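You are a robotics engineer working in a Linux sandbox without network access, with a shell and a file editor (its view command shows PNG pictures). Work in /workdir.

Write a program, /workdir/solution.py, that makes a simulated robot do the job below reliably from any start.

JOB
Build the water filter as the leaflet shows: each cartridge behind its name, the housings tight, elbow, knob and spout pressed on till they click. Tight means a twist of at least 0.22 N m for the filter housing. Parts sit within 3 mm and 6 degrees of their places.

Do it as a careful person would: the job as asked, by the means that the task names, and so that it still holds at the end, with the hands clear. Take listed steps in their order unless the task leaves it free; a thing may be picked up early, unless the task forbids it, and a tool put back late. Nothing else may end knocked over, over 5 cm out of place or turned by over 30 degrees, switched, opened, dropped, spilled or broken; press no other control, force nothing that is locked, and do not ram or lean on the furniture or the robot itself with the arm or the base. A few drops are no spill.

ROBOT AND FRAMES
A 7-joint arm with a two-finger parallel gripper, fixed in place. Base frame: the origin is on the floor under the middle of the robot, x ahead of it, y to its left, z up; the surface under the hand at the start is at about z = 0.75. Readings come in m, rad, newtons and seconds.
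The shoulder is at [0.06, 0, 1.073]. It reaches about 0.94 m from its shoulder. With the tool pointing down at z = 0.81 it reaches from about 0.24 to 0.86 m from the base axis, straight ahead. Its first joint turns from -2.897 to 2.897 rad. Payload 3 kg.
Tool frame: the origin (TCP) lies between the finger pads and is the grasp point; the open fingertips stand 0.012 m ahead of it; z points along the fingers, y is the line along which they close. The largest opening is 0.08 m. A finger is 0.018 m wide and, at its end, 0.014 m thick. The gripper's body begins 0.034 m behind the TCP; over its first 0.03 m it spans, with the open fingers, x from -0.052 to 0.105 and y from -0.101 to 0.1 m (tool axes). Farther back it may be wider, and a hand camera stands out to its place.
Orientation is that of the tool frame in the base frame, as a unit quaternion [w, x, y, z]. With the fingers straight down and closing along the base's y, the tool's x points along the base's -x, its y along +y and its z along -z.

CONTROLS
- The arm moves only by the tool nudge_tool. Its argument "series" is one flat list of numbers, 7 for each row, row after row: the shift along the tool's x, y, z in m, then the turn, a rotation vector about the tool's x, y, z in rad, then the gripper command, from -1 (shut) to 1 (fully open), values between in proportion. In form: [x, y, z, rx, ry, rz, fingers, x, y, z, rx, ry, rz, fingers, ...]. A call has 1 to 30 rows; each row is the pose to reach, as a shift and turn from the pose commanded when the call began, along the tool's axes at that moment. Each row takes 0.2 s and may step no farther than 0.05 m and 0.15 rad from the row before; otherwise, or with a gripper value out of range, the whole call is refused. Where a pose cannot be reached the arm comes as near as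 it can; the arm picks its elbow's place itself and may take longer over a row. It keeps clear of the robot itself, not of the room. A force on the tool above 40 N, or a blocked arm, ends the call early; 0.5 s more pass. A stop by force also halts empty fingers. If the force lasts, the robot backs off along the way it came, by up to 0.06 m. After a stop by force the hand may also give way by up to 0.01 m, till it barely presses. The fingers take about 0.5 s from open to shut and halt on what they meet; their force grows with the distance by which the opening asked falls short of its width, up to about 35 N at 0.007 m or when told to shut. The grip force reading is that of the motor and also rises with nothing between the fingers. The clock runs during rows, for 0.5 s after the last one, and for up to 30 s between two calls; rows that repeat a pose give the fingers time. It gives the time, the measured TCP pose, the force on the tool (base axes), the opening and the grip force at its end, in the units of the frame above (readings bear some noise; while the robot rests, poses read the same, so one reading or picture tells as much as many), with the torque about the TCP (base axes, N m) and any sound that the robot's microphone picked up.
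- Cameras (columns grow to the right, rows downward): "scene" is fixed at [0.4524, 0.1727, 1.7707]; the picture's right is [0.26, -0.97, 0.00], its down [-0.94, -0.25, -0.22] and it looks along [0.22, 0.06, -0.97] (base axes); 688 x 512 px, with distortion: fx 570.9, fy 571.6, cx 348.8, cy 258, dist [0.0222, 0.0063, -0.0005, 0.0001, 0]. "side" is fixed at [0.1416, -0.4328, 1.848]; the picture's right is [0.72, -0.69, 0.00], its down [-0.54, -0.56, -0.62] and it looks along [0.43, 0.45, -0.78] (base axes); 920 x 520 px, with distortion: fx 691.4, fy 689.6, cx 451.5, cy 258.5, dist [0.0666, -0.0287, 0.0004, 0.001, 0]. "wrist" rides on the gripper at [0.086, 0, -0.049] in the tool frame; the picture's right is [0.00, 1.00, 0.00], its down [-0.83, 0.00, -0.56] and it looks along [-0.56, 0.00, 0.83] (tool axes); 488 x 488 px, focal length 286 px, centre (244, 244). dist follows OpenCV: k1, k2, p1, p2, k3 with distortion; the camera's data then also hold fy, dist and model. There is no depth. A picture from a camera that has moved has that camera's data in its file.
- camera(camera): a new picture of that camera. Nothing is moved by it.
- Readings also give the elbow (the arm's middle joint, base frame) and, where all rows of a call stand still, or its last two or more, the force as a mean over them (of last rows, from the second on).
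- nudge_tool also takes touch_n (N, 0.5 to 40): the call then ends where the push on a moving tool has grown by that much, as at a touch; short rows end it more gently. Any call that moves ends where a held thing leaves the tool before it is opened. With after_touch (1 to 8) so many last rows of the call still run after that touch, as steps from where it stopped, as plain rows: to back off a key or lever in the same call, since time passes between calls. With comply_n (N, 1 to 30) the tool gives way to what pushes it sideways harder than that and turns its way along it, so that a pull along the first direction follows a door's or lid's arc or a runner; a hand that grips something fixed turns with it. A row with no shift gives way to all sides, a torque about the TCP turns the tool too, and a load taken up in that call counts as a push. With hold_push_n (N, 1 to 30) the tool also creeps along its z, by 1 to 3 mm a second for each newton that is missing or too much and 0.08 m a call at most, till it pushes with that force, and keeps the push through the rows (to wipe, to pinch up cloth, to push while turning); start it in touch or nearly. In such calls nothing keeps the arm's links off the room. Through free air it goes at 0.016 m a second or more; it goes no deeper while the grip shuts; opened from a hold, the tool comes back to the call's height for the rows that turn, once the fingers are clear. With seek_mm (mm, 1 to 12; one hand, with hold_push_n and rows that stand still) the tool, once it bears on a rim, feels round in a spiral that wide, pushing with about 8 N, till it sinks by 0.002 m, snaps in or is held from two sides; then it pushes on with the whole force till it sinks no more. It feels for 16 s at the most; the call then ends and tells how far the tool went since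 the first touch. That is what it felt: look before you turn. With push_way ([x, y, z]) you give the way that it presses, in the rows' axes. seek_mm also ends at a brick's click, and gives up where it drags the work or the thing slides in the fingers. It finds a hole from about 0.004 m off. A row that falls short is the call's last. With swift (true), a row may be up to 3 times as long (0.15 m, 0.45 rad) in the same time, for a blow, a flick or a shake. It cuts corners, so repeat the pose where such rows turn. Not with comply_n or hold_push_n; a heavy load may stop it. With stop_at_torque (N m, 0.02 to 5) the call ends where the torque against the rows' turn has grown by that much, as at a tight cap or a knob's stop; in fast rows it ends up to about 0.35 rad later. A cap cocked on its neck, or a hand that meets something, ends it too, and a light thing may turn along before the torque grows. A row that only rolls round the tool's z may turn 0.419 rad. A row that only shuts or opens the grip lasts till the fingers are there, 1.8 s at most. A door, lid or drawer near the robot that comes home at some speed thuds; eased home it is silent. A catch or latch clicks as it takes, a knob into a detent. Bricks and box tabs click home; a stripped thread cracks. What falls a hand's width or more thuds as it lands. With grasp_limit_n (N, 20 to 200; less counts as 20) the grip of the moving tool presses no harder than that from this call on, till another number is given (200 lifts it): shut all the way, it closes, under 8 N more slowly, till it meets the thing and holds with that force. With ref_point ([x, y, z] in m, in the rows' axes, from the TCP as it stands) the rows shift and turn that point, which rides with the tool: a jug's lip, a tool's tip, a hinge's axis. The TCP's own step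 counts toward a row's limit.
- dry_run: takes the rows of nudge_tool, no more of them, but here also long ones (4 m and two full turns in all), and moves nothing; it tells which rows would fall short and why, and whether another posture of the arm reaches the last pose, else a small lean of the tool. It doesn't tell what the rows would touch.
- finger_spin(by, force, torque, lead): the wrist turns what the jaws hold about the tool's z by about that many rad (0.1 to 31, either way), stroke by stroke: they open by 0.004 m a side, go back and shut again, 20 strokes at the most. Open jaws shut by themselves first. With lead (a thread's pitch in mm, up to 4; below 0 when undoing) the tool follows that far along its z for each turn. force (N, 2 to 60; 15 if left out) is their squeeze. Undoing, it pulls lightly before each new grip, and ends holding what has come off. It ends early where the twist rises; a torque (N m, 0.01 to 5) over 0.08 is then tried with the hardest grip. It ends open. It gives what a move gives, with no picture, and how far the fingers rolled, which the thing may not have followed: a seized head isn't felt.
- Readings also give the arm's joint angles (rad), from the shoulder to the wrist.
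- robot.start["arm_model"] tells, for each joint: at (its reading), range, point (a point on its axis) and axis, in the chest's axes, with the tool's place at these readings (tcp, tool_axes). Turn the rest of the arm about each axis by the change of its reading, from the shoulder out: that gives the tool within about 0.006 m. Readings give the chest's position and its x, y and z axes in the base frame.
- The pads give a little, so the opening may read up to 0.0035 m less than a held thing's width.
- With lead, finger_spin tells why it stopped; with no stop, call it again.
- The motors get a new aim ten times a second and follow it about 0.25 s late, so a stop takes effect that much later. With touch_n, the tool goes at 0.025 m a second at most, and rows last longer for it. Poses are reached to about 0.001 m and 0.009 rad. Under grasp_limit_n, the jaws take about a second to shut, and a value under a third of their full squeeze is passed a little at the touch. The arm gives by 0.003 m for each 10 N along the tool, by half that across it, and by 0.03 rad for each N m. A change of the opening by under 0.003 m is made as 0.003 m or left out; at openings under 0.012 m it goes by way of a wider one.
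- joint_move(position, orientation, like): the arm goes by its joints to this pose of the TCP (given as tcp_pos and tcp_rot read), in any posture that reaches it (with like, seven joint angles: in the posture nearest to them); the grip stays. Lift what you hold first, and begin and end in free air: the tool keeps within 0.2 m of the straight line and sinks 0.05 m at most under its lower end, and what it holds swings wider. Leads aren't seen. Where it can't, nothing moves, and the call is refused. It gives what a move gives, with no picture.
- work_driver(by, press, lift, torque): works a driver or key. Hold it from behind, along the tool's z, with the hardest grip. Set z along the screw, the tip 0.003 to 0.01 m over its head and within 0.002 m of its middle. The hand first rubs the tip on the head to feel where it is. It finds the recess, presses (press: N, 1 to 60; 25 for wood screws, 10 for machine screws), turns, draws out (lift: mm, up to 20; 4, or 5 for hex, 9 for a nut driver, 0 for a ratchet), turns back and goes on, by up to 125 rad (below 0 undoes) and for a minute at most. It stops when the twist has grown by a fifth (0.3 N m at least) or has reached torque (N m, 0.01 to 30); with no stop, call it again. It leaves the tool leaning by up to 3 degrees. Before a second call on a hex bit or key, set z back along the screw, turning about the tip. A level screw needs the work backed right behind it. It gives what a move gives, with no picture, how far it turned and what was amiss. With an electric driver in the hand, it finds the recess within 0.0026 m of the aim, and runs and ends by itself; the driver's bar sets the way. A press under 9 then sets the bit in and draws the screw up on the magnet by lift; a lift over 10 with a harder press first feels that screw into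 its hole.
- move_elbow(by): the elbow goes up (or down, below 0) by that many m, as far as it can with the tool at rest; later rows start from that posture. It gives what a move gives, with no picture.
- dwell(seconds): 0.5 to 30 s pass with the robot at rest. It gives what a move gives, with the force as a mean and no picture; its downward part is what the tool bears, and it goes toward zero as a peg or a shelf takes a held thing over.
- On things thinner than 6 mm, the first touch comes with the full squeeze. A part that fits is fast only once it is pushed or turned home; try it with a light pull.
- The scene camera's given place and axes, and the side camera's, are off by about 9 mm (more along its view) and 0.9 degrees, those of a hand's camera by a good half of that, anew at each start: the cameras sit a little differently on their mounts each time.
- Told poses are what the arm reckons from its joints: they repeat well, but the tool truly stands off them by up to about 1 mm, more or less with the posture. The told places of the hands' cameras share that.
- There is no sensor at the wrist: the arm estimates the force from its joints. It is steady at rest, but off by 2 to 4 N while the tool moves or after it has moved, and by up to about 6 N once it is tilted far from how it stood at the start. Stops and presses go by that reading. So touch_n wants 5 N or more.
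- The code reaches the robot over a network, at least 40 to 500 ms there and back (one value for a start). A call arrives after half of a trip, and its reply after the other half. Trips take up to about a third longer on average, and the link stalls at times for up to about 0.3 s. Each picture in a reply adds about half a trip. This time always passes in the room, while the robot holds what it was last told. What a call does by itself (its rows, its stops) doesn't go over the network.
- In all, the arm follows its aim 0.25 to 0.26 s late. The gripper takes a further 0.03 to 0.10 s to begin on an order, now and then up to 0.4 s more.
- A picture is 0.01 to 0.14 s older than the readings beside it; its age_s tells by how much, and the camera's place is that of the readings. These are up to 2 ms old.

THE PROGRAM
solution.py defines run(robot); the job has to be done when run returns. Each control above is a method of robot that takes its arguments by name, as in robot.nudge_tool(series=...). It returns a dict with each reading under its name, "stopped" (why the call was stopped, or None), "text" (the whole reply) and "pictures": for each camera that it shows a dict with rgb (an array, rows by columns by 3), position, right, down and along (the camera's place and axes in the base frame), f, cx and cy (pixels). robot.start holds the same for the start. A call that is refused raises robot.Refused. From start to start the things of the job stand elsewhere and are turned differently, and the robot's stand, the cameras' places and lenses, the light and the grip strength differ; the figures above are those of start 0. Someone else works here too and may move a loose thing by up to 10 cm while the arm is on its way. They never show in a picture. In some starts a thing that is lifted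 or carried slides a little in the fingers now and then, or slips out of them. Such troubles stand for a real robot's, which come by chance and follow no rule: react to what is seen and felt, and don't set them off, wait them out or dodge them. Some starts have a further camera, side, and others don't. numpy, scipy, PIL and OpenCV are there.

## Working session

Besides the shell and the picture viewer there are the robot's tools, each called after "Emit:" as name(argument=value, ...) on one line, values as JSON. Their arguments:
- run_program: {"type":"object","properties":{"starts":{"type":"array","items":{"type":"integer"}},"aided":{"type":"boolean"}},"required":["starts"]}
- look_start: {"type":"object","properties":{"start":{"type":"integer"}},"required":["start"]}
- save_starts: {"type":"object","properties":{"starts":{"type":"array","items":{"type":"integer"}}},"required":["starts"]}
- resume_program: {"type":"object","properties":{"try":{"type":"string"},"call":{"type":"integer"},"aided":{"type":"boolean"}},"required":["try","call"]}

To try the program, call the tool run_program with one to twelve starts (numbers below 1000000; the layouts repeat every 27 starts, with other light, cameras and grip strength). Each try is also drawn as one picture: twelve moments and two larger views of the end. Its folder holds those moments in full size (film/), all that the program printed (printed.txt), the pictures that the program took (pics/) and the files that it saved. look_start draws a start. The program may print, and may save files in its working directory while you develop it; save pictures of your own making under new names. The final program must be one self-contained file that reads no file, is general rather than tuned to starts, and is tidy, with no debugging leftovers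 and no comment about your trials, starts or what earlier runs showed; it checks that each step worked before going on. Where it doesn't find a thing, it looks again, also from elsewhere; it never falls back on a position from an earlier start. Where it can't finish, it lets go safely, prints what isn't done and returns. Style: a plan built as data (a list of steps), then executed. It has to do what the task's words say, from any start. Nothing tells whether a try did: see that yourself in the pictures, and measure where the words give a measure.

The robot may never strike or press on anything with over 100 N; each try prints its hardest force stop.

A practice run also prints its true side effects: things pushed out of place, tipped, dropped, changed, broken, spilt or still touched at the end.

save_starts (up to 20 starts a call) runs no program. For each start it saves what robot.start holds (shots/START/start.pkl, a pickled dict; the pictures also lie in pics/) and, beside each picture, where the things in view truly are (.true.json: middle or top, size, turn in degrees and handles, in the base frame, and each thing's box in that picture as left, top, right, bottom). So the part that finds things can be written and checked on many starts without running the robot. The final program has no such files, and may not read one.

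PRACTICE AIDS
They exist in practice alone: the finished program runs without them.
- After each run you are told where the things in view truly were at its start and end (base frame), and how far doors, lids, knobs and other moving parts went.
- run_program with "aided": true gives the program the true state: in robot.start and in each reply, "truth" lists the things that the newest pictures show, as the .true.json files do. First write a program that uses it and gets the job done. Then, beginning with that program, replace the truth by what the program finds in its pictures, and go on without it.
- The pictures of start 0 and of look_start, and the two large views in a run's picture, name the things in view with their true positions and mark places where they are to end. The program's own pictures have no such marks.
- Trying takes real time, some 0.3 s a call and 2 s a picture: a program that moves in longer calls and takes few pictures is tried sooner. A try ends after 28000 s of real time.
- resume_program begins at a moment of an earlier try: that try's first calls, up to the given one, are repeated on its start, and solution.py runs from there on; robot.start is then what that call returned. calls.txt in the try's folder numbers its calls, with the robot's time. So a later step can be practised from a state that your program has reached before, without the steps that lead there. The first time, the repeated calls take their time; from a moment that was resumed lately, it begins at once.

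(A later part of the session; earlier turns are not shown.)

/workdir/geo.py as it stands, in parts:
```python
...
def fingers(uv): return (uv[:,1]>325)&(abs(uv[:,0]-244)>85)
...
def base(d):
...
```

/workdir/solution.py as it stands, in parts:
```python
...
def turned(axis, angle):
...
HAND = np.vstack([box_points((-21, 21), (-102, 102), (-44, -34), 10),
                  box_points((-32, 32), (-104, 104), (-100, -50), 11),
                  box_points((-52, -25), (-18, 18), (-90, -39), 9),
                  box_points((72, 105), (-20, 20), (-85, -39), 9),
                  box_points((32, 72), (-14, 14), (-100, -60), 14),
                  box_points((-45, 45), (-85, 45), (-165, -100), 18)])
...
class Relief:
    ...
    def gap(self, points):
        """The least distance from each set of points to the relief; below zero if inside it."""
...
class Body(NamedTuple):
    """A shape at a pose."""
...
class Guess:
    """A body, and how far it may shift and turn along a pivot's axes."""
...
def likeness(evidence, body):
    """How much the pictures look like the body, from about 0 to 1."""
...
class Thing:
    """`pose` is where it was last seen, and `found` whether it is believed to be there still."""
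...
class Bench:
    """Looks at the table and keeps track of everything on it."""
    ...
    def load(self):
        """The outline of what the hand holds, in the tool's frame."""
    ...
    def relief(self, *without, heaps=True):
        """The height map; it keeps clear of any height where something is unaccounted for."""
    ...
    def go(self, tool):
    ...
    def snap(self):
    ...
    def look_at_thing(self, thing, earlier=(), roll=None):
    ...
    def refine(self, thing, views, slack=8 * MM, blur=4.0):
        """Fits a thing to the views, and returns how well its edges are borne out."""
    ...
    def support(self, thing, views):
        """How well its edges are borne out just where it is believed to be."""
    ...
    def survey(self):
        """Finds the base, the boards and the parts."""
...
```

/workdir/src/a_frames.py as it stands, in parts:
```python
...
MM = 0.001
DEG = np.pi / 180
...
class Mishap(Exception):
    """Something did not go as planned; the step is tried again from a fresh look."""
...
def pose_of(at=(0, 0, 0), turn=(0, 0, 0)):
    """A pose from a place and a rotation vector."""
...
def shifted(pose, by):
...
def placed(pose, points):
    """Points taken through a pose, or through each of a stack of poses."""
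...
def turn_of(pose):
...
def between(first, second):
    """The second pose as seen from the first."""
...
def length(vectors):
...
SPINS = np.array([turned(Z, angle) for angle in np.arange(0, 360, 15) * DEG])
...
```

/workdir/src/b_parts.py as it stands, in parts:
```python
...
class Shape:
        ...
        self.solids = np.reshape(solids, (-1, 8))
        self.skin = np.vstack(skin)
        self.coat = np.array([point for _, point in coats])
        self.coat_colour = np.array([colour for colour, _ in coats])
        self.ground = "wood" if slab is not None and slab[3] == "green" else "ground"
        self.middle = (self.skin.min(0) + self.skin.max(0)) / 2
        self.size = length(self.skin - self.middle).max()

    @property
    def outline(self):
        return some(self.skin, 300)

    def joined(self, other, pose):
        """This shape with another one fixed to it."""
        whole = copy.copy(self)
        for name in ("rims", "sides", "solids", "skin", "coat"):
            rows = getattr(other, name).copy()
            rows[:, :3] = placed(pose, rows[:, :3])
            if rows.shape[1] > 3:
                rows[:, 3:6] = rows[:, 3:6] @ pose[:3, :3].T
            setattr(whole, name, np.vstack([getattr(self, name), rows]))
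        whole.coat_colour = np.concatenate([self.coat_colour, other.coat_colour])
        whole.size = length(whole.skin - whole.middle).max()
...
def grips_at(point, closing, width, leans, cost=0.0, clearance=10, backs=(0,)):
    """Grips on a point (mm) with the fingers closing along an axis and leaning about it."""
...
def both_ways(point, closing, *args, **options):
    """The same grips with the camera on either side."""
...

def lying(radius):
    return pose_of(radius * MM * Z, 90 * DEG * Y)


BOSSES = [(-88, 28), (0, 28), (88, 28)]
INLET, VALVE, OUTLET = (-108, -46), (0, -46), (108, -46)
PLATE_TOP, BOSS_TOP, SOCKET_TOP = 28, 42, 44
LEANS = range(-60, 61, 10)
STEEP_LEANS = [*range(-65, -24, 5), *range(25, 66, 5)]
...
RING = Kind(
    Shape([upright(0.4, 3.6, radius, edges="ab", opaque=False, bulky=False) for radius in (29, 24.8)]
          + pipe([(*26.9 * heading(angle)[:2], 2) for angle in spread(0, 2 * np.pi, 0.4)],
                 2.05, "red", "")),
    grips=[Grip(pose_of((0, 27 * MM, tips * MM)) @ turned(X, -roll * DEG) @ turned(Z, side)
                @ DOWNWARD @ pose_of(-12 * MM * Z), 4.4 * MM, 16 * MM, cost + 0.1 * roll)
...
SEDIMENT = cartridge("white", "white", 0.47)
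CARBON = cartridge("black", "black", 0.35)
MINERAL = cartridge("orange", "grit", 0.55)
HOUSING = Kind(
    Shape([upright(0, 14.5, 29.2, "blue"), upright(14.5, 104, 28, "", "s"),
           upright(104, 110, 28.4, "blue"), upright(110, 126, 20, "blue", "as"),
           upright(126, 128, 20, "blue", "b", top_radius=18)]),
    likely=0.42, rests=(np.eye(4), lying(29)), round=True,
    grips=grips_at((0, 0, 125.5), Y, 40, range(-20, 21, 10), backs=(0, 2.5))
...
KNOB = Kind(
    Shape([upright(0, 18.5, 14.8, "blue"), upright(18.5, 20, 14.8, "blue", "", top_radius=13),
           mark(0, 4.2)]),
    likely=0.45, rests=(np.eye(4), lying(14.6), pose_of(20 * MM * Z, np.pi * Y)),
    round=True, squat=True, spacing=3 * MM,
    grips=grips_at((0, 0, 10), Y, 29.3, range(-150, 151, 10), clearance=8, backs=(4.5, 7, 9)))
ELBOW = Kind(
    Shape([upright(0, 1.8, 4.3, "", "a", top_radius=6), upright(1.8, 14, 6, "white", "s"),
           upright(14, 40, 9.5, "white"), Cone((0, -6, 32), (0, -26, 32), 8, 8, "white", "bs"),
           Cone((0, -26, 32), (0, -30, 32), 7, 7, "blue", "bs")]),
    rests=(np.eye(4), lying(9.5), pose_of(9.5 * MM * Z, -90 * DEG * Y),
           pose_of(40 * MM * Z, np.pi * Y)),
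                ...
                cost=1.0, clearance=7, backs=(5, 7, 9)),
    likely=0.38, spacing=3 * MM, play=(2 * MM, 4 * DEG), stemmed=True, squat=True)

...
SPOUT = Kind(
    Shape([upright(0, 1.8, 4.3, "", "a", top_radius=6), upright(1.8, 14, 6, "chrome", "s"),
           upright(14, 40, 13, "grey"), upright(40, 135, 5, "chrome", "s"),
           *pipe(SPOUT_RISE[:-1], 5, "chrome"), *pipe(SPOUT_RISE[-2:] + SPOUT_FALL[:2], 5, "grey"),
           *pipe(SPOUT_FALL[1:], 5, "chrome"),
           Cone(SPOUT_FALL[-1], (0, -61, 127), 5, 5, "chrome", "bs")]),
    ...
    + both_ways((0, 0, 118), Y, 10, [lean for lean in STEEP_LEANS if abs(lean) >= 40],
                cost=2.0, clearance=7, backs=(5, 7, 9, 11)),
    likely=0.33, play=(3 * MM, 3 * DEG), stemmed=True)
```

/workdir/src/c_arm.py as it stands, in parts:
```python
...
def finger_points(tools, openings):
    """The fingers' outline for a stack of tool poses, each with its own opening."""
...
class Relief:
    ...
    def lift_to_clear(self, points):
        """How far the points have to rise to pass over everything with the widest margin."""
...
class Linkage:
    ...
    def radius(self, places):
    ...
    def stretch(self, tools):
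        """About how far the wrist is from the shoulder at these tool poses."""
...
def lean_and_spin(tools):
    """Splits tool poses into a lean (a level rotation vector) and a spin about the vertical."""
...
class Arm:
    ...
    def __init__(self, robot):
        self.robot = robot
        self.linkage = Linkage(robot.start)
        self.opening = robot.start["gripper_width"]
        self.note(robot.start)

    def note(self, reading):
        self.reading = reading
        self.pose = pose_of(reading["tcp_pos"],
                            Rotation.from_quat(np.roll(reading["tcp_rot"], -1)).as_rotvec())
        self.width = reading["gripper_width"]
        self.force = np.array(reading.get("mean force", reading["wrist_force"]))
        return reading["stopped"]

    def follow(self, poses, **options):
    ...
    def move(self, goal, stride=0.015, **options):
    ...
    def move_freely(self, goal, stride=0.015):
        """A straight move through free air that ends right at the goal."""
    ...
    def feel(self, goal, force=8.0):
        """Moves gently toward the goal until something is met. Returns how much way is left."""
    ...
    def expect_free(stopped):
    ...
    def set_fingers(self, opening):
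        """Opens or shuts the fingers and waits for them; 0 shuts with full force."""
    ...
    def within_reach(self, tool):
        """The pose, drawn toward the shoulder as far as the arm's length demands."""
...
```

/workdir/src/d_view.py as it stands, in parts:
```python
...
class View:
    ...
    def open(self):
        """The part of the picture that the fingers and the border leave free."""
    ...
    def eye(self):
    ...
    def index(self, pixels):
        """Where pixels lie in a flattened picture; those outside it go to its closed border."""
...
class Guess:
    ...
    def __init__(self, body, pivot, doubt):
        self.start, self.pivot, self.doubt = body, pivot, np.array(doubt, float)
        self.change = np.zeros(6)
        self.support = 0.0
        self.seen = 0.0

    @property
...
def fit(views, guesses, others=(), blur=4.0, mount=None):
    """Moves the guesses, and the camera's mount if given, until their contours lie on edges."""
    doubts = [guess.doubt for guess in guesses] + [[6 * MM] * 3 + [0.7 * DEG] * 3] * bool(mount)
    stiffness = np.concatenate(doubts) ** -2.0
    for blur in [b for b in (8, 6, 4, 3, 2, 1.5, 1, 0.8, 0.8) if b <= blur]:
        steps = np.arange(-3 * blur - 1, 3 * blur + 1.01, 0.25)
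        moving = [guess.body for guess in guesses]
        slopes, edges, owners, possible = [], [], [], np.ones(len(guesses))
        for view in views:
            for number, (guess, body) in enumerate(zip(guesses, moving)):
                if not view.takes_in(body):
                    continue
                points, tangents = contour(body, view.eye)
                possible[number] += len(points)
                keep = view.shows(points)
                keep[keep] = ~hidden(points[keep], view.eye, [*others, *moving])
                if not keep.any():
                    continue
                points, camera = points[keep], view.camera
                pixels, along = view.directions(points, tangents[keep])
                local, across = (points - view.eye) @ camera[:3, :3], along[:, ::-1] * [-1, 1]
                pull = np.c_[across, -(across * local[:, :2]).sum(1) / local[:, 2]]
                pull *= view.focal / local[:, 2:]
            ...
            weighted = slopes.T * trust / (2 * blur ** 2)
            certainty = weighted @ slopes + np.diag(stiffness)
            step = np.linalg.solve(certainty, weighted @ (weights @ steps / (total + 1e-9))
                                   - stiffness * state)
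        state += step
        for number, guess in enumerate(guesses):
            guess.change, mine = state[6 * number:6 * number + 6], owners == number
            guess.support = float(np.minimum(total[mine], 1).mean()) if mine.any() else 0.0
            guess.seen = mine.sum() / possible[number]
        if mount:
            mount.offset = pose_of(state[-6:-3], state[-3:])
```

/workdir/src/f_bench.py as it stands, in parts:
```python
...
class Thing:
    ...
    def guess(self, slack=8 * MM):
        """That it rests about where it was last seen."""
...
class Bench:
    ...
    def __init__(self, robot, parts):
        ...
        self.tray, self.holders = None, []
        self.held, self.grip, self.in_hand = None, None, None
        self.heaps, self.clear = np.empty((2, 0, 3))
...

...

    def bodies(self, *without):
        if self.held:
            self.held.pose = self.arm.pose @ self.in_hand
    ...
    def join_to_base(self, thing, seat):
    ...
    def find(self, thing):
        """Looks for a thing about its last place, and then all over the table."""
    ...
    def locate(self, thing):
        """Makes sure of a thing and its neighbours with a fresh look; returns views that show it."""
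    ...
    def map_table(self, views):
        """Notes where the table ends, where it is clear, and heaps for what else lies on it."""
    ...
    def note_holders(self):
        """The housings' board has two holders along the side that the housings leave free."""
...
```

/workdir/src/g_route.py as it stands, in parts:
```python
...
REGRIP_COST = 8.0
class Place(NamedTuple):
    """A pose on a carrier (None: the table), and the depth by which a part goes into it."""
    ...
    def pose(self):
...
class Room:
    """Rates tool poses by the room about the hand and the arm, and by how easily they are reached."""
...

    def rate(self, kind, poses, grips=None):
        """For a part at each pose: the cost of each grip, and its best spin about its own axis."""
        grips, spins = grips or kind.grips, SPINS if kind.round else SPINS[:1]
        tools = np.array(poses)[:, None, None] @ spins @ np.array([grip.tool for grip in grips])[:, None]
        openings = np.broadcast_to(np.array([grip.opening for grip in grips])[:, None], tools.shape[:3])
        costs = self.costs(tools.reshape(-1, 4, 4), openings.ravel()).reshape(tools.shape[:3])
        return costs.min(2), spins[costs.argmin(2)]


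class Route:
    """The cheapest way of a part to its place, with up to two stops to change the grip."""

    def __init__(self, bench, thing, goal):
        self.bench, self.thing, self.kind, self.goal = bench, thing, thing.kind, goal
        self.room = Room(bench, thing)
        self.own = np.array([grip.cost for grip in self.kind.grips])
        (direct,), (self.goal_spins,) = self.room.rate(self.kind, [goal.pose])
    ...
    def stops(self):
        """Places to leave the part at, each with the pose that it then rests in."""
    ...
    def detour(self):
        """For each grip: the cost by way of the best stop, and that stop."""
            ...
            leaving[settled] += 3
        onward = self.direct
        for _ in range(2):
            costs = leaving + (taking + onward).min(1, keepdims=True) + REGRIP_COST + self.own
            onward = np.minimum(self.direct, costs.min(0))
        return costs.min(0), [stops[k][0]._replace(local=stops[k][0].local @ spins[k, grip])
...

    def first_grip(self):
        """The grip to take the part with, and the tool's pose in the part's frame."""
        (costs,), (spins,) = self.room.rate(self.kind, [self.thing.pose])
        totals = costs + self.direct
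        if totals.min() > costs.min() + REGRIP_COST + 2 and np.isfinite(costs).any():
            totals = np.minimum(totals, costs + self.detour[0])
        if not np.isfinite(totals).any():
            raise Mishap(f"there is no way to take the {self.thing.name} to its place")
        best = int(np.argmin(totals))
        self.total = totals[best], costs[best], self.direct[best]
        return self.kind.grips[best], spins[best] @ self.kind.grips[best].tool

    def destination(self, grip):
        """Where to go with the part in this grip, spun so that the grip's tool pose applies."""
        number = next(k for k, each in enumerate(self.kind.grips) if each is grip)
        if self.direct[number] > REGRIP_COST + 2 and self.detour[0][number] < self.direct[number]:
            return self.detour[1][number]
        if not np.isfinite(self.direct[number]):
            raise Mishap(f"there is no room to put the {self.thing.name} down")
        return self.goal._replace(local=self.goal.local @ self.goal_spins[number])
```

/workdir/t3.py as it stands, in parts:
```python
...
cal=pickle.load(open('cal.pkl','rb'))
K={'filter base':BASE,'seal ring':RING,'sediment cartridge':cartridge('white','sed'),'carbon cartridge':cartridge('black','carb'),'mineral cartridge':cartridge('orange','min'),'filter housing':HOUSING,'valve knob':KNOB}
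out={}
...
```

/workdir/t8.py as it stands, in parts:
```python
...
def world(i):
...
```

```bash
cd /workdir && python - <<'E'
s=open('src/b_parts.py').read()
a=s.index('def lying(radius)'); b=s.index('BOSSES =')
s=s[:a]+'''def lying(radius, side=1):
    return pose_of(radius * MM * Z, side * 90 * DEG * Y)


def while_lying(radius, places, cost):
    """Plumb grips that serve to shift a lying part. Places: (point, closing axis, width)."""
    return [grip._replace(tool=between(lying(radius, side), grip.tool))
            for side in (1, -1) for (along, across), closing, width in places
            for clearance, extra in ((8, 0), (4, 2))
            for grip in both_ways((side * along, across, radius), closing, width, (0,), cost + extra,
                                  clearance, backs=(12 - 0.6 * radius, 12 - 0.3 * radius))]


'''+s[b:]
a=s.index('    rests=(np.eye(4), lying(9.5)'); b=s.index('    likely=0.38')
s=s[:a]+'''    rests=(np.eye(4), lying(9.5), lying(9.5, -1), pose_of(40 * MM * Z, np.pi * Y)),
    grips=both_ways((0, 0, 30), X, 19, LEANS, clearance=8, backs=(0, 3))
    + both_ways((0, -10.2, 32), Y, 39.5, STEEP_LEANS + [-150, -135, -120, 120, 135, 150],
                cost=1.0, clearance=7, backs=(5, 8, 11))
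    + while_lying(9.5, [((36, -10.2), Y, 39.5), ((20, 0), X, 40), ((20, 5), X, 40),
                        ((32, -23), X, 16)], cost=1.0),
'''+s[b:]
s=s.replace('''                cost=2.0, clearance=7, backs=(5, 7, 9, 11)),
''','''                cost=2.0, clearance=7, backs=(5, 7, 9, 11))
    + while_lying(13, [((29, 0), Y, 26)], cost=1.0) + while_lying(5, [((70, 0), Y, 10)], cost=2.0),
''')
open('src/b_parts.py','w').write(s)

s=open('src/g_route.py').read()
s=s.replace('''    def rate(self, kind, poses, grips=None):
        """For a part at each pose: the cost of each grip, and its best spin about its own axis."""
        grips, spins = grips or kind.grips, SPINS if kind.round else SPINS[:1]
        tools = np.array(poses)[:, None, None] @ spins @ np.array([grip.tool for grip in grips])[:, None]
        openings = np.broadcast_to(np.array([grip.opening for grip in grips])[:, None], tools.shape[:3])
        costs = self.costs(tools.reshape(-1, 4, 4), openings.ravel()).reshape(tools.shape[:3])
        return costs.min(2), spins[costs.argmin(2)]
''','''    def rate(self, kind, poses):
        """For a part at each pose: the cost of each grip, and its best spin about its own axis."""
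        spins = SPINS if kind.round else SPINS[:1]
        holds, _, openings, _ = (np.array(column)[:, None] for column in zip(*kind.grips))
        tools = np.array(poses)[:, None, None] @ spins @ holds
        costs = self.costs(tools.reshape(-1, 4, 4), np.broadcast_to(openings, tools.shape[:3]).ravel())
        costs = costs.reshape(tools.shape[:3])
        return costs.min(2), spins[costs.argmin(2)]
''')
s=s.replace('''        self.room = Room(bench, thing)
        self.own''','''        if bench.held is thing:
            self.kind = replace(self.kind, grips=[bench.grip, *self.kind.grips])
        self.room = Room(bench, thing)
        self.own''')
a=s.index('    def first_grip(self)')
s=s[:a]+'''    def first_grip(self):
        """The grip to take the part with."""
        (costs,), (spins,) = self.room.rate(self.kind, [self.thing.pose])
        totals = costs + self.direct
        if totals.min() > costs.min() + REGRIP_COST + 2 and np.isfinite(costs).any():
            totals = np.minimum(totals, costs + self.detour[0])
        if not np.isfinite(totals).any():
            raise Mishap("no grip leads to its place")
        best = int(np.argmin(totals))
        grip = self.kind.grips[best]
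        return grip._replace(tool=spins[best] @ grip.tool)

    def destination(self, give_up=False):
        """Where to go with the part as it is held: to the goal or, giving that up, to a stop."""
        direct = np.inf if give_up else self.direct[0]
        if direct > REGRIP_COST + 2 and self.detour[0][0] < direct:
            return self.detour[1][0]
        if not np.isfinite(direct):
            raise Mishap("there is no room to put it down")
        return self.goal._replace(local=self.goal.local @ self.goal_spins[0])
'''
s=s.replace('''        onward = self.direct
        for _ in range(2):
            costs = leaving + (taking + onward).min(1, keepdims=True) + REGRIP_COST + self.own
''','''        onward = self.direct
        for _ in range(3):
            costs = leaving + (taking + onward).min(1, keepdims=True) + REGRIP_COST + self.own
''').replace("with up to two stops to change the grip","with up to three stops to change the grip")
open('src/g_route.py','w').write(s)

s=open('src/f_bench.py').read()
s=s.replace("self.held, self.grip, self.in_hand = None, None, None","self.held, self.grip = None, None")
s=s.replace('''    def bodies(self, *without):
''','''    @property
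    def in_hand(self):
        """The pose of what the hand holds, in the tool's frame."""
        return np.linalg.inv(self.grip.tool)

    def bodies(self, *without):
''')
open('src/f_bench.py','w').write(s)
s=open('src/d_view.py').read()
s=s.replace("        self.seen = 0.0\n","").replace("            guess.seen = mine.sum() / possible[number]\n","").replace("                possible[number] += len(points)\n","").replace("slopes, edges, owners, possible = [], [], [], np.ones(len(guesses))","slopes, edges, owners = [], [], []")
open('src/d_view.py','w').write(s)
E
cat > t10.py <<'E'
from t8 import *
SEATS=[('ring',(*BOSSES[k],45),0) for k in range(3)]+[(n,(*BOSSES[k],42),16) for k,n in enumerate(('sediment','carbon','mineral'))]+[('housing',(*BOSSES[k],38),94) for k in range(3)]+[('elbow',(*INLET,30),14),('knob',(*VALVE,33.3),12),('spout',(*OUTLET,30),14)]
def desc(tool): 
    l,s=lean_and_spin(tool); return f'lean{np.degrees(length(l)):.0f}'
for i in map(int,sys.argv[1:]):
    b,V,T=world(i); b.note_holders(); b.map_table(V); out=[]
    k=b.loose[9]; k.pose=pose_of(np.r_[k.pose[:2,3],.758])
    if not b.loose[-1].found: b.loose[-1].pose,b.loose[-1].found=b.tray.pose@b.holders[1]@SPOUT.rests[0],True
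    L=b.arm.linkage
    print(i,'base r',L.radius(placed(b.base.pose,np.array([(*a,0) for a in (*BOSSES,INLET,OUTLET)])*MM)).round(2),'yaw',np.degrees(turn_of(b.base.pose)[2]).round())
    for n,at,depth in SEATS:
        th=next(t for t in b.loose if t.name==n); seat=pose_of(np.array(at)*MM); t0=time.time(); txt=n[:4]
        try:
          for leg in range(5 if n in ('elbow','knob','spout') else 0):
            b.held=None; r=Route(b,th,Place(b.base,seat,depth*MM)); txt+=f' <{r.direct.min():.0f}>'; g=r.first_grip(); tool=th.pose@g.tool; c=r.room.costs(tool[None],np.array([g.opening]))[0]
            b.held,b.grip=th,g; r=Route(b,th,Place(b.base,seat,depth*MM)); d=r.destination()
            txt+=f' [w{g.width*1000:.0f} {desc(tool)} {c:.0f}->{desc(d.pose@g.tool)} '+('goal %.0f]'%r.direct[0] if d.carrier is b.base else 'holder]' if d.carrier else 'table]')
            if d.carrier is b.base: break
            th.pose=next(rs for p,rs in r.stops() if any(np.allclose(p.local@s,d.local) for s in (SPINS if th.kind.round else SPINS[:1])))
        except Mishap as e: txt+=' FAIL '+str(e)
        b.held=None
        out.append(txt+f' {time.time()-t0:.0f}s'); b.join_to_base(th,seat if n!='ring' else shifted(seat,-.017*Z))
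    print('   '+'\n   '.join(out[9:]),flush=True)
E
export OMP_NUM_THREADS=1; (python t10.py 0 2 4 5 7 > o1.txt 2>&1 & python t10.py 10 13 14 20 25 > o2.txt 2>&1; wait); cat o1.txt o2.txt
```

```text
0 base r [0.57 0.63 0.7  0.5  0.68] yaw -17.0
   elbo <1> [w40 lean24 4->lean65 goal 5] 0s
   knob <2> [w29 lean20 1->lean20 goal 3] 1s
   spou <0> [w10 lean3 0->lean0 goal 0] 0s
2 base r [0.53 0.61 0.7  0.51 0.73] yaw 16.0
   elbo <1> [w40 lean7 1->lean0 table] <1> [w40 lean25 1->lean65 holder] <1> [w19 lean30 1->lean30 goal 1] 20s
   knob <2> [w29 lean20 1->lean20 goal 3] 1s
   spou <0> [w10 lean3 2->lean0 goal 0] 0s
4 base r [0.56 0.6  0.64 0.48 0.6 ] yaw -44.0
   elbo <1> [w40 lean26 9->lean65 goal 5] 5s
   knob <2> [w29 lean20 0->lean20 goal 3] 1s
   spou <0> [w10 lean3 0->lean0 goal 0] 0s
5 base r [0.64 0.69 0.75 0.56 0.71] yaw 3.0
   elbo <1> [w19 lean30 1->lean30 goal 1] 0s
   knob <2> [w29 lean20 1->lean20 goal 3] 1s
   spou <0> [w26 lean6 2->lean4 table] <0> [w10 lean34 1->lean60 holder] <0> [w10 lean0 0->lean0 goal 0] 8s
7 base r [0.68 0.69 0.72 0.75 0.8 ] yaw 79.0
   elbo <6> [w40 lean45 1->lean45 goal 6] 0s
   knob <inf> FAIL no grip leads to its place 4s
   spou <8> [w10 lean48 6->lean45 goal 9] 2s
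10 base r [0.64 0.55 0.46 0.67 0.45] yaw 176.0
   elbo <2> [w40 lean29 2->lean60 holder] <2> [w19 lean50 2->lean50 goal 2] 10s
   knob <3> [w29 lean50 4->lean50 goal 3] 1s
   spou <0> [w10 lean3 0->lean0 goal 0] 0s
13 base r [0.76 0.67 0.58 0.79 0.57] yaw -177.0
   elbo <inf> FAIL no grip leads to its place 6s
   knob <3> [w29 lean20 0->lean20 goal 5] 1s
   spou <0> [w26 lean4 0->lean4 table] <0> [w10 lean34 1->lean60 holder] <0> [w10 lean0 0->lean0 goal 0] 9s
14 base r [0.71 0.62 0.53 0.74 0.53] yaw 141.0
   elbo <inf> FAIL no grip leads to its place 6s
   knob <3> [w29 lean50 4->lean50 goal 3] 1s
   spou <0> [w26 lean3 2->lean4 table] <0> [w10 lean44 3->lean50 goal 11] 10s
20 base r [0.73 0.64 0.55 0.75 0.53] yaw -171.0
   elbo <4> FAIL no grip leads to its place 0s
   knob <3> [w29 lean20 1->lean20 goal 5] 1s
   spou <0> [w10 lean3 0->lean0 goal 0] 0s
25 base r [0.72 0.63 0.54 0.74 0.52] yaw 179.0
   elbo <4> [w19 lean20 0->lean20 goal 5] 0s
   knob <3> [w29 lean20 0->lean20 goal 5] 1s
   spou <0> [w10 lean28 7->lean65 holder] <0> [w10 lean0 0->lean0 goal 0] 4s
```

```bash
cd /workdir && cat > t13.py <<'E'
from t8 import *
for i,n in ((20,'elbow'),):
    b,V,T=world(i); b.loose=[t for t in b.loose if t.found]; b.note_holders(); b.map_table(V)
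    th=next(t for t in b.loose if t.name==n); c=th.middle; print(th.pose, placed(th.pose,th.kind.shape.skin)[:,2].min(),[t for t in T if n in t['name']])
    b.loose=[t for t in b.loose if t.name in ('elbow','knob','spout')][('elbow','knob','spout').index(n):]
    room=Room(b,th); G=th.kind.grips; tools=np.array([th.pose@g.tool for g in G]); op=np.array([g.opening for g in G])
    tilts=np.degrees(np.arccos(-tools[:,2,2])); st=np.maximum(room.linkage.stretch(tools),room.linkage.stretch(tools@BACK_OUT))
    a=(tilts<68)&(abs(tools[:,2,1])<.24); a2=a&(st<.712); f=room.firm.gap(finger_points(tools,op)); h=room.firm.gap(placed(tools,HAND))
    print(np.c_[tilts,f*1000,h*1000,tools[:,2,1],room.costs(tools,op)][a2].round(2)[:20])
E
python t13.py
```

```text
[[-0.041 -0.999 -0.032  0.541]
 [-0.999  0.041 -0.006 -0.258]
 [ 0.007  0.032 -0.999  0.789]
 [ 0.     0.     0.     1.   ]] 0.7484032682822955 [{'name': 'inlet elbow', 'centre': [0.549, -0.259, 0.77], 'size': [0.019, 0.04, 0.04], 'yaw': -92.0, 'tilt': 180, 'foot_top_z': [0.75, 0.79]}]
[[ 30.45  -5.    -2.53   0.03    inf]
 [ 30.45  -2.42   0.04   0.03    inf]
 [ 30.45   0.17   2.63   0.03    inf]
 [ 45.43  -5.73 -20.29   0.03    inf]
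 [ 45.43  -3.63 -18.18   0.03    inf]
 [ 45.43  -1.52 -16.09   0.03    inf]
 [ 60.42  -5.69 -37.6    0.03    inf]
 [ 60.42  -4.21 -36.15   0.03    inf]
 [ 60.42  -2.73 -34.67   0.03    inf]
 [ 59.61  -5.71 -62.01   0.03    inf]
 [ 59.61  -4.2  -60.49   0.03    inf]
 [ 59.61  -2.68 -58.97   0.03    inf]
 [ 44.62  -5.71 -36.12   0.03    inf]
 [ 44.62  -3.58 -33.99   0.03    inf]
 [ 44.62  -1.44 -31.85   0.03    inf]
 [ 29.65  -4.94  -7.34   0.03    inf]
 [ 29.65  -2.33  -4.74   0.03    inf]
 [ 29.65   0.27  -2.13   0.03    inf]
 [ 29.65  -4.94  18.88  -0.03    inf]
 [ 29.65  -2.33  21.49  -0.03    inf]]
```

```bash
cd /workdir && python - <<'E'
s=open('src/b_parts.py').read()
s=s.replace('''    + both_ways((0, -10.2, 32), Y, 39.5, STEEP_LEANS + [-150, -135, -120, 120, 135, 150],
                cost=1.0, clearance=7, backs=(5, 8, 11))
''','''    + both_ways((0, -10.2, 32), Y, 39.5, STEEP_LEANS, cost=1.0, clearance=7, backs=(5, 8, 11))
    + both_ways((0, -10.2, 29), Y, 39.5, (-150, -135, 135, 150), cost=1.0, clearance=7,
                backs=(6, 9, 12))
''')
open('src/b_parts.py','w').write(s)
E
cat > src/h_steps.py <<'E'


# ---------------------------------------------------------------------------------------------
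# Doing the steps
# ---------------------------------------------------------------------------------------------

ATTEMPTS = 10
TIGHT = 0.32
THREAD_PITCH = 3.0


class Step(NamedTuple):
    """A part and its seat on the base (mm).

    It is let go `release` above the seat, after going `depth` into or over what takes it.
    `fasten` takes it there from just above; `secure` follows once it stands by itself.
    """
    name: str
    kind: Kind
    at: tuple
    height: float
    depth: float
    fasten: Callable
    release: float = 0.0
    secure: Callable = None

    @property
    def seat(self):
        return pose_of(np.r_[self.at, self.height] * MM)

    def goal(self, base):
        return Place(base, shifted(self.seat, self.release * MM * Z), self.depth * MM)

    def misfit(self, base, thing):
        """How far a part is aside of the seat and above it, and by what angle it is turned."""
        offset = between(base.pose @ self.seat, thing.pose)
        angle = np.arccos(min(offset[2, 2], 1)) if self.kind.round else length(turn_of(offset))
        return length(offset[:2, 3]), offset[2, 3], angle


class Builder:
    """Carries out steps, and checks each of them."""

    def __init__(self, robot, plan):
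        self.robot, self.plan, self.done = robot, plan, []
        self.bench = Bench(robot, [Thing(step.name, step.kind) for step in plan])
        self.arm = self.bench.arm

    # Taking and leaving things ---------------------------------------------------------------

    def grasp(self, thing, grip, views):
        """Closes the fingers on a thing, after a last look from just before it."""
        bench, arm, seen = self.bench, self.arm, thing.pose
        arm.set_fingers(grip.opening)
        bench.go(thing.pose @ grip.tool @ BACK_OUT)
        view = bench.snap()
        bench.refine(thing, [*views, view], 2 * MM)
        if bench.support(thing, [view]) < 0.25:
            thing.found = False
            raise Mishap("it is not where it was seen")
        tool = thing.pose @ grip.tool
        arm.move_freely(tool @ pose_of(-0.03 * Z))
        if arm.feel(tool) > 2.5 * MM:
            arm.move(tool @ BACK_OUT)
            raise Mishap("the fingers met something on their way to it")
        arm.set_fingers(0)
        if abs(arm.width + 0.8 * MM - grip.width) > 2.5 * MM:
            self.open_and_back_out(grip.opening)
            raise Mishap(f"the fingers closed to {arm.width / MM:.0f} mm on it")
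        bench.held, bench.grip = thing, grip

    def lift(self, height=0.025):
        self.arm.expect_free(self.arm.move(self.arm.within_reach(shifted(self.arm.pose, height * Z)), 0.005))

    def open_and_back_out(self, opening):
        self.arm.set_fingers(opening)
        self.arm.expect_free(self.arm.move(self.arm.within_reach(self.arm.pose @ BACK_OUT), 0.008))

    def let_go(self, opening=None):
        bench = self.bench
        bench.held.pose, bench.held = self.arm.pose @ bench.in_hand, None
        self.open_and_back_out(opening or bench.grip.opening)

    def check_hold(self, view):
        """Sees how the part sits in the fingers. Returns how far its ends have strayed."""
        bench, tool, shape = self.bench, self.arm.pose, self.bench.held.kind.shape
        doubt = np.r_[2.5 * MM, 0.5 * MM, 2.5 * MM, np.array([1.5, 4, 3]) * DEG]
        doubt[3:] *= 2.5 if bench.held.kind is RING else 1
        best, before = None, placed(bench.in_hand, shape.outline)
        for x, z, pitch in SLIDES:
            guess = Guess(Body(shape, tool @ pose_of((x, 0, z), pitch * Y) @ bench.in_hand), tool, doubt)
            fit([view], [guess], blur=8)
            if best is None or guess.support > best.support + 0.05:
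                best = guess
            if best.support > 0.45 and (x, z, pitch) == (0, 0, 0):
                break
        bench.grip = bench.grip._replace(tool=between(best.pose, tool))
        return length(placed(bench.in_hand, shape.outline) - before).max()

    def tool_over(self, place, height):
        return shifted(place.pose, height * Z) @ self.bench.grip.tool

    def aim(self, place):
        """Checks by sight both the hold and the thing that the part is to go on."""
        bench, view = self.bench, self.bench.snap()
        if self.check_hold(view) > 8 * MM:
            raise Mishap("it has slid in the fingers")
        if place.carrier:
            bench.refine(place.carrier, [view], 3 * MM)
            if bench.support(place.carrier, [view]) < 0.25:
                place.carrier.found = False
                raise Mishap(f"the {place.carrier.name} is not where it was seen")

    def bring(self, place):
        """Carries the part to just above a place."""
        bench, arm = self.bench, self.arm
        low = self.tool_over(place, place.depth + 5 * MM)
        outline = np.vstack([placed(low, np.vstack([HAND, bench.load()])), *finger_points(low[None], arm.width)])
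        bench.go(arm.within_reach(shifted(low, max(bench.relief().lift_to_clear(outline), 0) * Z)))
        self.aim(place)
        arm.move_freely(self.tool_over(place, place.depth + 5 * MM), 0.01)
        self.aim(place)
        arm.move_freely(self.tool_over(place, place.depth + 4 * MM))

    # Ways to fasten --------------------------------------------------------------------------

    def drop(self, place):
        """Lets a ring fall over its boss; the fingers part no more than the pin allows."""
        self.arm.feel(self.tool_over(place, 0))
        self.let_go(9 * MM)

    def stand(self, place):
        """Lowers the part until it stands."""
        if place.depth > 0.03:
            if self.arm.feel(self.tool_over(place, 10 * MM)) > 3 * MM:
                raise Mishap("it caught on its way down")
            self.aim(place)
            self.arm.move(self.tool_over(place, 9 * MM))
        if self.arm.feel(self.tool_over(place, -4 * MM)) > 4 * MM + max(min(place.depth / 2, 5 * MM), 3 * MM):
            raise Mishap("it came to rest too high")
        self.let_go()

    def press(self, place):
        """Pushes the part in, harder each time, until it clicks."""
        arm = self.arm
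        arm.sounds.clear()
        for force in (14, 22, 30):
            left = arm.feel(self.tool_over(place, -12 * MM), force) - 12 * MM
            if "click" in arm.sounds:
                break
        if "click" not in arm.sounds and left > place.depth - 4 * MM:
            raise Mishap("it did not find its way in")
        self.let_go()

    def tighten(self, thing):
        """Screws a standing housing down until the twist is reached."""
        bench, arm = self.bench, self.arm
        grip, = grips_at((0, 0, 127), Y, 40, (0,))
        (costs,), (spins,) = Room(bench, thing).rate(replace(thing.kind, grips=[grip]), [thing.pose])
        if not np.isfinite(costs[0]):
            raise Mishap("its cap is out of reach")
        arm.set_fingers(grip.opening)
        bench.go(thing.pose @ spins[0] @ grip.tool @ BACK_OUT)
        if arm.feel(thing.pose @ spins[0] @ grip.tool) > 2.5 * MM:
            raise Mishap("the fingers met something on their way to its cap")
        for _ in range(3):
            stopped = arm.note(self.robot.finger_spin(by=16, force=30, torque=TIGHT, lead=THREAD_PITCH))
            if stopped:
                break
        self.open_and_back_out(grip.opening)
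        if "rose to the torque" not in (stopped or ""):
            raise Mishap(f"it did not come tight ({stopped})")

    # Steps -----------------------------------------------------------------------------------

    def inspect(self, step, thing):
        """Looks at a part on the base from two sides, and fits both."""
        bench, base = self.bench, self.bench.base
        views = [bench.look_at_thing(thing)]
        views.append(bench.look_at_thing(thing, views))
        guesses = [base.guess(), Guess(thing.body, pose_of(thing.middle), [3 * MM] * 3 + [4 * DEG] * 3)]
        fit(views, guesses, bench.bodies(base, thing), blur=4)
        for each, guess in zip((base, thing), guesses):
            each.pose, each.found = guess.pose, guess.support > 0.3
        if not (base.found and thing.found):
            raise Mishap("it is not to be seen in its place")

    def is_engaged(self, step, thing):
        aside, above, angle = step.misfit(self.bench.base, thing)
        return aside < 3 * MM and above < step.depth * MM - 4 * MM and angle < 10 * DEG

    def is_home(self, step, thing):
        aside, above, angle = step.misfit(self.bench.base, thing)
        return np.hypot(aside, above) < 2.5 * MM and angle < 5 * DEG

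    def advance(self, step, thing):
        """Takes a part one stage on. Tells whether it is now home."""
        bench, goal = self.bench, step.goal(self.bench.base)
        if not bench.held:
            views = bench.locate(thing)
            self.grasp(thing, Route(bench, thing, goal).first_grip(), views)
            self.lift()
        self.check_hold(bench.snap())
        for missing in (bench.base, *bench.loose):
            if not missing.found:
                bench.find(missing)
        place = Route(bench, thing, goal).destination()
        self.bring(place)
        if place.carrier is not bench.base:
            self.stand(place)
            return False
        step.fasten(self, place)
        if step.secure:
            thing.pose = bench.base.pose @ goal.local
            step.secure(self, thing)
        thing.pose = bench.base.pose @ step.seat
        self.inspect(step, thing)
        return self.is_home(step, thing)

    def recover(self):
        """Gets the hand back into free air, and notes a part that it has lost."""
        bench, arm = self.bench, self.arm
        if bench.held and arm.width < bench.grip.width / 2:
            lost, bench.held = bench.held, None
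            lost.pose, lost.found = arm.pose @ bench.in_hand, False
            arm.note(self.robot.dwell(seconds=2))
        arm.move(arm.within_reach(shifted(arm.pose, 0.025 * Z)), 0.008)
        if not bench.held:
            arm.set_fingers(max(arm.opening, 0.03))

    def attempt(self, name, stage):
        """Repeats a stage until it tells of success."""
        troubled = False
        for _ in range(ATTEMPTS):
            try:
                if troubled:
                    self.recover()
                troubled = False
                if stage():
                    return True
            except (Mishap, self.robot.Refused) as trouble:
                print(f"{name}: {trouble}")
                troubled = True
        return False

    def do(self, step):
        bench = self.bench
        thing = next(thing for thing in bench.loose if thing.kind is step.kind)
        if not self.attempt(step.name, lambda: self.advance(step, thing)):
            return False
        bench.join_to_base(thing, step.seat)
        self.done.append(step)
        return True


SLIDES = [(0, 0, 0), *((x * MM, z * MM, 0) for x, z in ((-7, 0), (7, 0), (0, -7), (0, 7))),
          (0, 0, -14 * DEG), (0, 0, 14 * DEG)]

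PLAN = [
    *(Step("seal ring", RING, boss, PLATE_TOP, 0, Builder.drop, release=17) for boss in BOSSES),
    Step("sediment cartridge", SEDIMENT, BOSSES[0], BOSS_TOP, 16, Builder.stand),
    Step("carbon cartridge", CARBON, BOSSES[1], BOSS_TOP, 16, Builder.stand),
    Step("mineral cartridge", MINERAL, BOSSES[2], BOSS_TOP, 16, Builder.stand),
    *(Step("housing", HOUSING, boss, 32, 94, Builder.stand, release=6, secure=Builder.tighten)
      for boss in BOSSES),
    Step("elbow", ELBOW, INLET, 30, 14, Builder.press),
    Step("knob", KNOB, VALVE, 33.3, 12, Builder.press),
    Step("spout", SPOUT, OUTLET, 30, 14, Builder.press),
]


def run(robot):
    builder = Builder(robot, PLAN)
    builder.bench.survey()
    for step in PLAN:
        if not builder.do(step):
            break
    print("Not done:", [step.name for step in PLAN[len(builder.done):]])
E
python - <<'E'
s=open('/workdir/src/c_arm.py').read()
s=s.replace('''        self.opening = robot.start["gripper_width"]
''','''        self.opening, self.sounds = robot.start["gripper_width"], set()
''').replace('''        return reading["stopped"]
''','''        self.sounds |= {sound for sound in ("click", "thud") if sound in reading["text"]}
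        return reading["stopped"]
''')
open('/workdir/src/c_arm.py','w').write(s)
E
cat > dev.py <<'E'


# ---- development only ----
import pickle, time, traceback, sys

KNOWN = ('time', 'tcp_pos', 'tcp_rot', 'wrist_force', 'torque', 'gripper_width', 'finger_force', 'joint angles', 'elbow', 'joints allow', 'chest', 'mean force', 'stops so far', 'mean torque')


class Proxy:
    """Records everything for offline study."""
    def __init__(self, robot):
        self._r, self.log, self.Refused = robot, [], robot.Refused
        self.start = robot.start
        self.truth = []
        self._keep('start', {}, robot.start)

    def _keep(self, name, kw, r):
        r = dict(r)
        r['pictures'] = {c: dict(p, rgb=cv2.imencode('.jpg', np.asarray(p['rgb']), [cv2.IMWRITE_JPEG_QUALITY, 97, cv2.IMWRITE_JPEG_SAMPLING_FACTOR, cv2.IMWRITE_JPEG_SAMPLING_FACTOR_444])[1]) for c, p in (r.get('pictures') or {}).items() if name == 'camera' or c == 'scene'}
        if r.get('truth'): self.truth = r['truth']
        self.log.append((name, kw, r))
        if name not in ('camera', 'start'):
            extra = [l for l in r['text'].split('\n') if l and not l.startswith(KNOWN)]
            if extra: say('   ', name, {k: v for k, v in kw.items() if k != 'series'}, 'z=%.4f' % r['tcp_pos'][2], 'F', r['wrist_force'], 'w', r['gripper_width'], ' | '.join(extra).replace('the force on the tool changed by as much as was asked', 'TOUCH'))

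    def __getattr__(self, name):
        def call(**kw):
            r = getattr(self._r, name)(**kw)
            self._keep(name, kw, r)
            return r
        return call


DEV = dict(lines=[], states=[])
def say(*a):
    DEV['lines'].append(f"[{len(DEV['robot'].log) - 1 if 'robot' in DEV else 0}] " + ' '.join(map(str, a)))
def mm(v): return np.round(np.asarray(v) * 1000, 1).tolist()
def dg(v): return np.round(np.degrees(v), 1).tolist()
def terr(thing):
    T = [t for t in DEV['robot'].truth if thing.name.split()[0] in t['name'] and 'centre' in t]
    if not T or thing.pose is None: return ''
    m = thing.middle
    t = min(T, key=lambda t: length(m - t['centre']))
    return f"err{mm(m - t['centre'])} true(z{t['foot_top_z'][0]} t{t.get('tilt')} y{t['yaw']})"
def wrap(cls, name, after=None, before=None):
    f = getattr(cls, name)
    def g(self, *a, **k):
        pre = before(self, *a, **k) if before else None
        r = f(self, *a, **k)
        if after: after(self, r, pre, *a, **k)
        return r
    setattr(cls, name, g)
_fit = fit
def fit(views, guesses, *a, **k):
    _fit(views, guesses, *a, **k); DEV['g'] = guesses
def state(b):
    DEV['states'].append(dict(call=len(DEV['robot'].log) - 1, off=b.mount.offset, cast=b.mount.cast, things=[(t.name, t.pose, t.found) for t in (b.base, *b.boards, *b.loose)], held=b.held and b.held.name, grip=b.grip and tuple(b.grip), holders=b.holders, tray=b.tray and b.boards.index(b.tray), fence=b.fence))
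wrap(Bench, 'snap', lambda s, r, p: state(s))
wrap(Bench, 'support', lambda s, r, p, t, v: say('  support', t.name, '%.2f' % r, terr(t)))
wrap(Bench, 'spot', lambda s, r, p, t, v, near=None: DEV.get('surveyed') and say('  spot', t.name, r, len(v), terr(t)) or (not r and say('  MISSED', t.name)))
wrap(Bench, 'find', None, lambda s, t: say('  FIND', t.name))
wrap(Bench, 'has_stayed', lambda s, r, p, t, v: say('  stayed', t.name, r, '%.2f' % s.likeness(t, v), terr(t)))
wrap(Bench, 'survey', lambda s, r, p: (DEV.update(surveyed=1), say('survey t=%.0f' % s.arm.reading['time'], mm(s.mount.offset[:3, 3]), dg(turn_of(s.mount.offset)))))
wrap(Builder, 'grasp', lambda s, r, p, t, g, v: say('  grasped w=%.1f' % (s.arm.width * 1000)), lambda s, t, g, v: say('  grasp', t.name, 'w%.0f' % (g.width * 1000), 'lean', dg(length(lean_and_spin(t.pose @ g.tool)[0]))))
def _held(s, r, p, v):
    b = s.bench; d = b.in_hand @ np.linalg.inv(p); b.bodies()
    sup = Guess(b.held.body, b.held.pose, [1e-6] * 6); _fit([v], [sup], blur=0.8)
    say('  hold', mm(d[:3, 3]), dg(turn_of(d)), 'sup %.2f' % sup.support, terr(b.held))
wrap(Builder, 'check_hold', _held, lambda s, v: s.bench.in_hand)
wrap(Builder, 'bring', None, lambda s, p: say('  bring to', p.carrier.name if p.carrier else 'table', 'lean', dg(length(lean_and_spin(s.tool_over(p, 0))[0]))))
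wrap(Builder, 'inspect', lambda s, r, p, st, t: say('  inspect', t.name, mm(st.misfit(s.bench.base, t)[:2]), dg(st.misfit(s.bench.base, t)[2]), 'sup', [round(g.support, 2) for g in DEV['g']], terr(t)))
wrap(Builder, 'do', None, lambda s, st: say('STEP', st.name, 't=%.0f' % s.arm.reading['time']))
wrap(Arm, 'feel', lambda s, r, p, *a, **k: r > 0.0015 and say('  feel left %.1f' % (r * 1000)))
_print = print
def print(*a): _print(*a); say('!!', *a)
_run = run
def run(robot):
    DEV['robot'] = robot = Proxy(robot)
    try:
        _run(robot)
    except Exception:
        print(traceback.format_exc())
    open('trace.txt', 'w').write('\n'.join(DEV['lines']) + '\n')
    pickle.dump(robot.log, open('log.pkl', 'wb'))
    pickle.dump(DEV['states'], open('states.pkl', 'wb'))
E
cat src/*.py dev.py > solution.py && python -c "import solution" && export OMP_NUM_THREADS=1 && python t10.py 20 && df -h /workdir | tail -1 && du -sh runs
```

```text
20 base r [0.73 0.64 0.55 0.75 0.53] yaw -171.0
   elbo <4> [w40 lean30 3->lean30 table] <4> [w40 lean0 0->lean0 table] <4> [w40 lean25 3->lean65 holder] <4> [w19 lean20 0->lean20 goal 4] 29s
   knob <3> [w29 lean20 1->lean20 goal 5] 1s
   spou <0> [w10 lean3 0->lean0 goal 0] 0s
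/dev/vda        252G  2.1G   80G   3% /
397M	runs
```

Emit:
run_program(starts=[1,6], aided=true)

```text
start 1: the program ran to its end; ended at 623 s after 276 calls; force stops 0; side effects: filter carbon is still touched; picture: runs/014_start1/film.png
truly, at the start (base frame, m): filter base middle [0.642, 0.096, 0.779], turned -32.0 degrees; seal ring middle [0.575, 0.315, 0.768], turned 92.0 degrees; sediment cartridge middle [0.785, 0.418, 0.803], turned 155.0 degrees; seal ring middle [0.673, 0.318, 0.768], turned 92.0 degrees; carbon cartridge middle [0.572, 0.415, 0.803], turned 92.0 degrees; seal ring middle [0.771, 0.321, 0.768], turned 92.0 degrees; mineral cartridge middle [0.689, 0.423, 0.803], turned 6.0 degrees; filter housing middle [0.574, -0.128, 0.822], turned -171.0 degrees; filter housing middle [0.658, -0.118, 0.822], turned 91.0 degrees; filter housing middle [0.763, -0.135, 0.822], turned 34.0 degrees; inlet elbow middle [0.549, -0.225, 0.78], turned -89.0 degrees; valve knob middle [0.648, -0.224, 0.768], turned 91.0 degrees; filter spout middle [0.744, -0.223, 0.844], turned -89.0 degrees; cartridge board middle [0.671, 0.366, 0.758], turned -88.0 degrees
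truly, at the end (base frame, m): filter base middle [0.642, 0.096, 0.779], turned -32.0 degrees; seal ring middle [0.731, 0.074, 0.78], turned -1.0 degrees; sediment cartridge middle [0.581, 0.167, 0.837], turned 4.0 degrees; seal ring middle [0.657, 0.119, 0.78], turned 88.0 degrees; carbon cartridge middle [0.651, 0.118, 0.854], turned -104.0 degrees; seal ring middle [0.581, 0.166, 0.78], turned -63.0 degrees; mineral cartridge middle [0.689, 0.423, 0.803], turned 6.0 degrees; filter housing middle [0.574, -0.128, 0.822], turned -171.0 degrees; filter housing middle [0.658, -0.118, 0.822], turned 91.0 degrees; filter housing middle [0.763, -0.135, 0.822], turned 34.0 degrees; inlet elbow middle [0.549, -0.225, 0.78], turned -89.0 degrees; valve knob middle [0.648, -0.224, 0.768], turned 91.0 degrees; filter spout middle [0.744, -0.223, 0.844], turned -89.0 degrees; cartridge board middle [0.671, 0.366, 0.758], turned -88.0 degrees; filter leaflet middle [0.945, 0.097, 0.883], turned -90.0 degrees; housing board middle [0.659, -0.166, 0.762], turned -89.0 degrees
carbon cartridge: it came to rest too high
carbon cartridge: it came to rest too high
carbon cartridge: it came to rest too high
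carbon cartridge: it came to rest too high
carbon cartridge: it came to rest too high
carbon cartridge: it came to rest too high
carbon cartridge: it came to rest too high
carbon cartridge: it came to rest too high
carbon cartridge: it came to rest too high
carbon cartridge: it came to rest too high
Not done: ['carbon cartridge', 'mineral cartridge', 'housing', 'housing', 'housing', 'elbow', 'knob', 'spout']

start 6: the program ran to its end; ended at 409 s after 185 calls; force stops 0; side effects: none; picture: runs/014_start6/film.png
truly, at the start (base frame, m): filter base middle [0.679, 0.069, 0.779], turned -22.0 degrees; seal ring middle [0.577, 0.324, 0.768], turned 90.0 degrees; sediment cartridge middle [0.773, 0.424, 0.803], turned 90.0 degrees; seal ring middle [0.675, 0.324, 0.768], turned 90.0 degrees; carbon cartridge middle [0.589, 0.428, 0.803], turned -156.0 degrees; seal ring middle [0.773, 0.324, 0.768], turned 90.0 degrees; mineral cartridge middle [0.677, 0.443, 0.803], turned 169.0 degrees; filter housing middle [0.553, -0.134, 0.822], turned 93.0 degrees; filter housing middle [0.65, -0.129, 0.822], turned 93.0 degrees; filter housing middle [0.746, -0.11, 0.822], turned -138.0 degrees; inlet elbow middle [0.545, -0.241, 0.78], turned -87.0 degrees; valve knob middle [0.628, -0.232, 0.768], turned -63.0 degrees; filter spout middle [0.74, -0.232, 0.844], turned -87.0 degrees; cartridge board middle [0.675, 0.372, 0.758], turned -90.0 degrees
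truly, at the end (base frame, m): filter base middle [0.679, 0.069, 0.779], turned -22.0 degrees; seal ring middle [0.771, 0.063, 0.78], turned 138.0 degrees; sediment cartridge middle [0.773, 0.424, 0.803], turned 90.0 degrees; seal ring middle [0.689, 0.096, 0.78], turned 83.0 degrees; carbon cartridge middle [0.589, 0.428, 0.803], turned -156.0 degrees; seal ring middle [0.607, 0.128, 0.78], turned 5.0 degrees; mineral cartridge middle [0.677, 0.443, 0.803], turned 169.0 degrees; filter housing middle [0.553, -0.134, 0.822], turned 93.0 degrees; filter housing middle [0.65, -0.129, 0.822], turned 93.0 degrees; filter housing middle [0.746, -0.11, 0.822], turned -138.0 degrees; inlet elbow middle [0.545, -0.241, 0.78], turned -87.0 degrees; valve knob middle [0.628, -0.232, 0.768], turned -63.0 degrees; filter spout middle [0.74, -0.232, 0.844], turned -87.0 degrees; filter leaflet middle [0.95, 0.159, 0.883], turned -90.0 degrees; cartridge board middle [0.675, 0.372, 0.758], turned -90.0 degrees; housing board middle [0.653, -0.177, 0.762], turned -87.0 degrees
seal ring: there is no room to put it down
seal ring: no grip leads to its place
seal ring: no grip leads to its place
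seal ring: no grip leads to its place
seal ring: no grip leads to its place
seal ring: no grip leads to its place
seal ring: no grip leads to its place
seal ring: no grip leads to its place
seal ring: no grip leads to its place
seal ring: no grip leads to its place
Not done: ['seal ring', 'sediment cartridge', 'carbon cartridge', 'mineral cartridge', 'housing', 'housing', 'housing', 'elbow', 'knob', 'spout']
```

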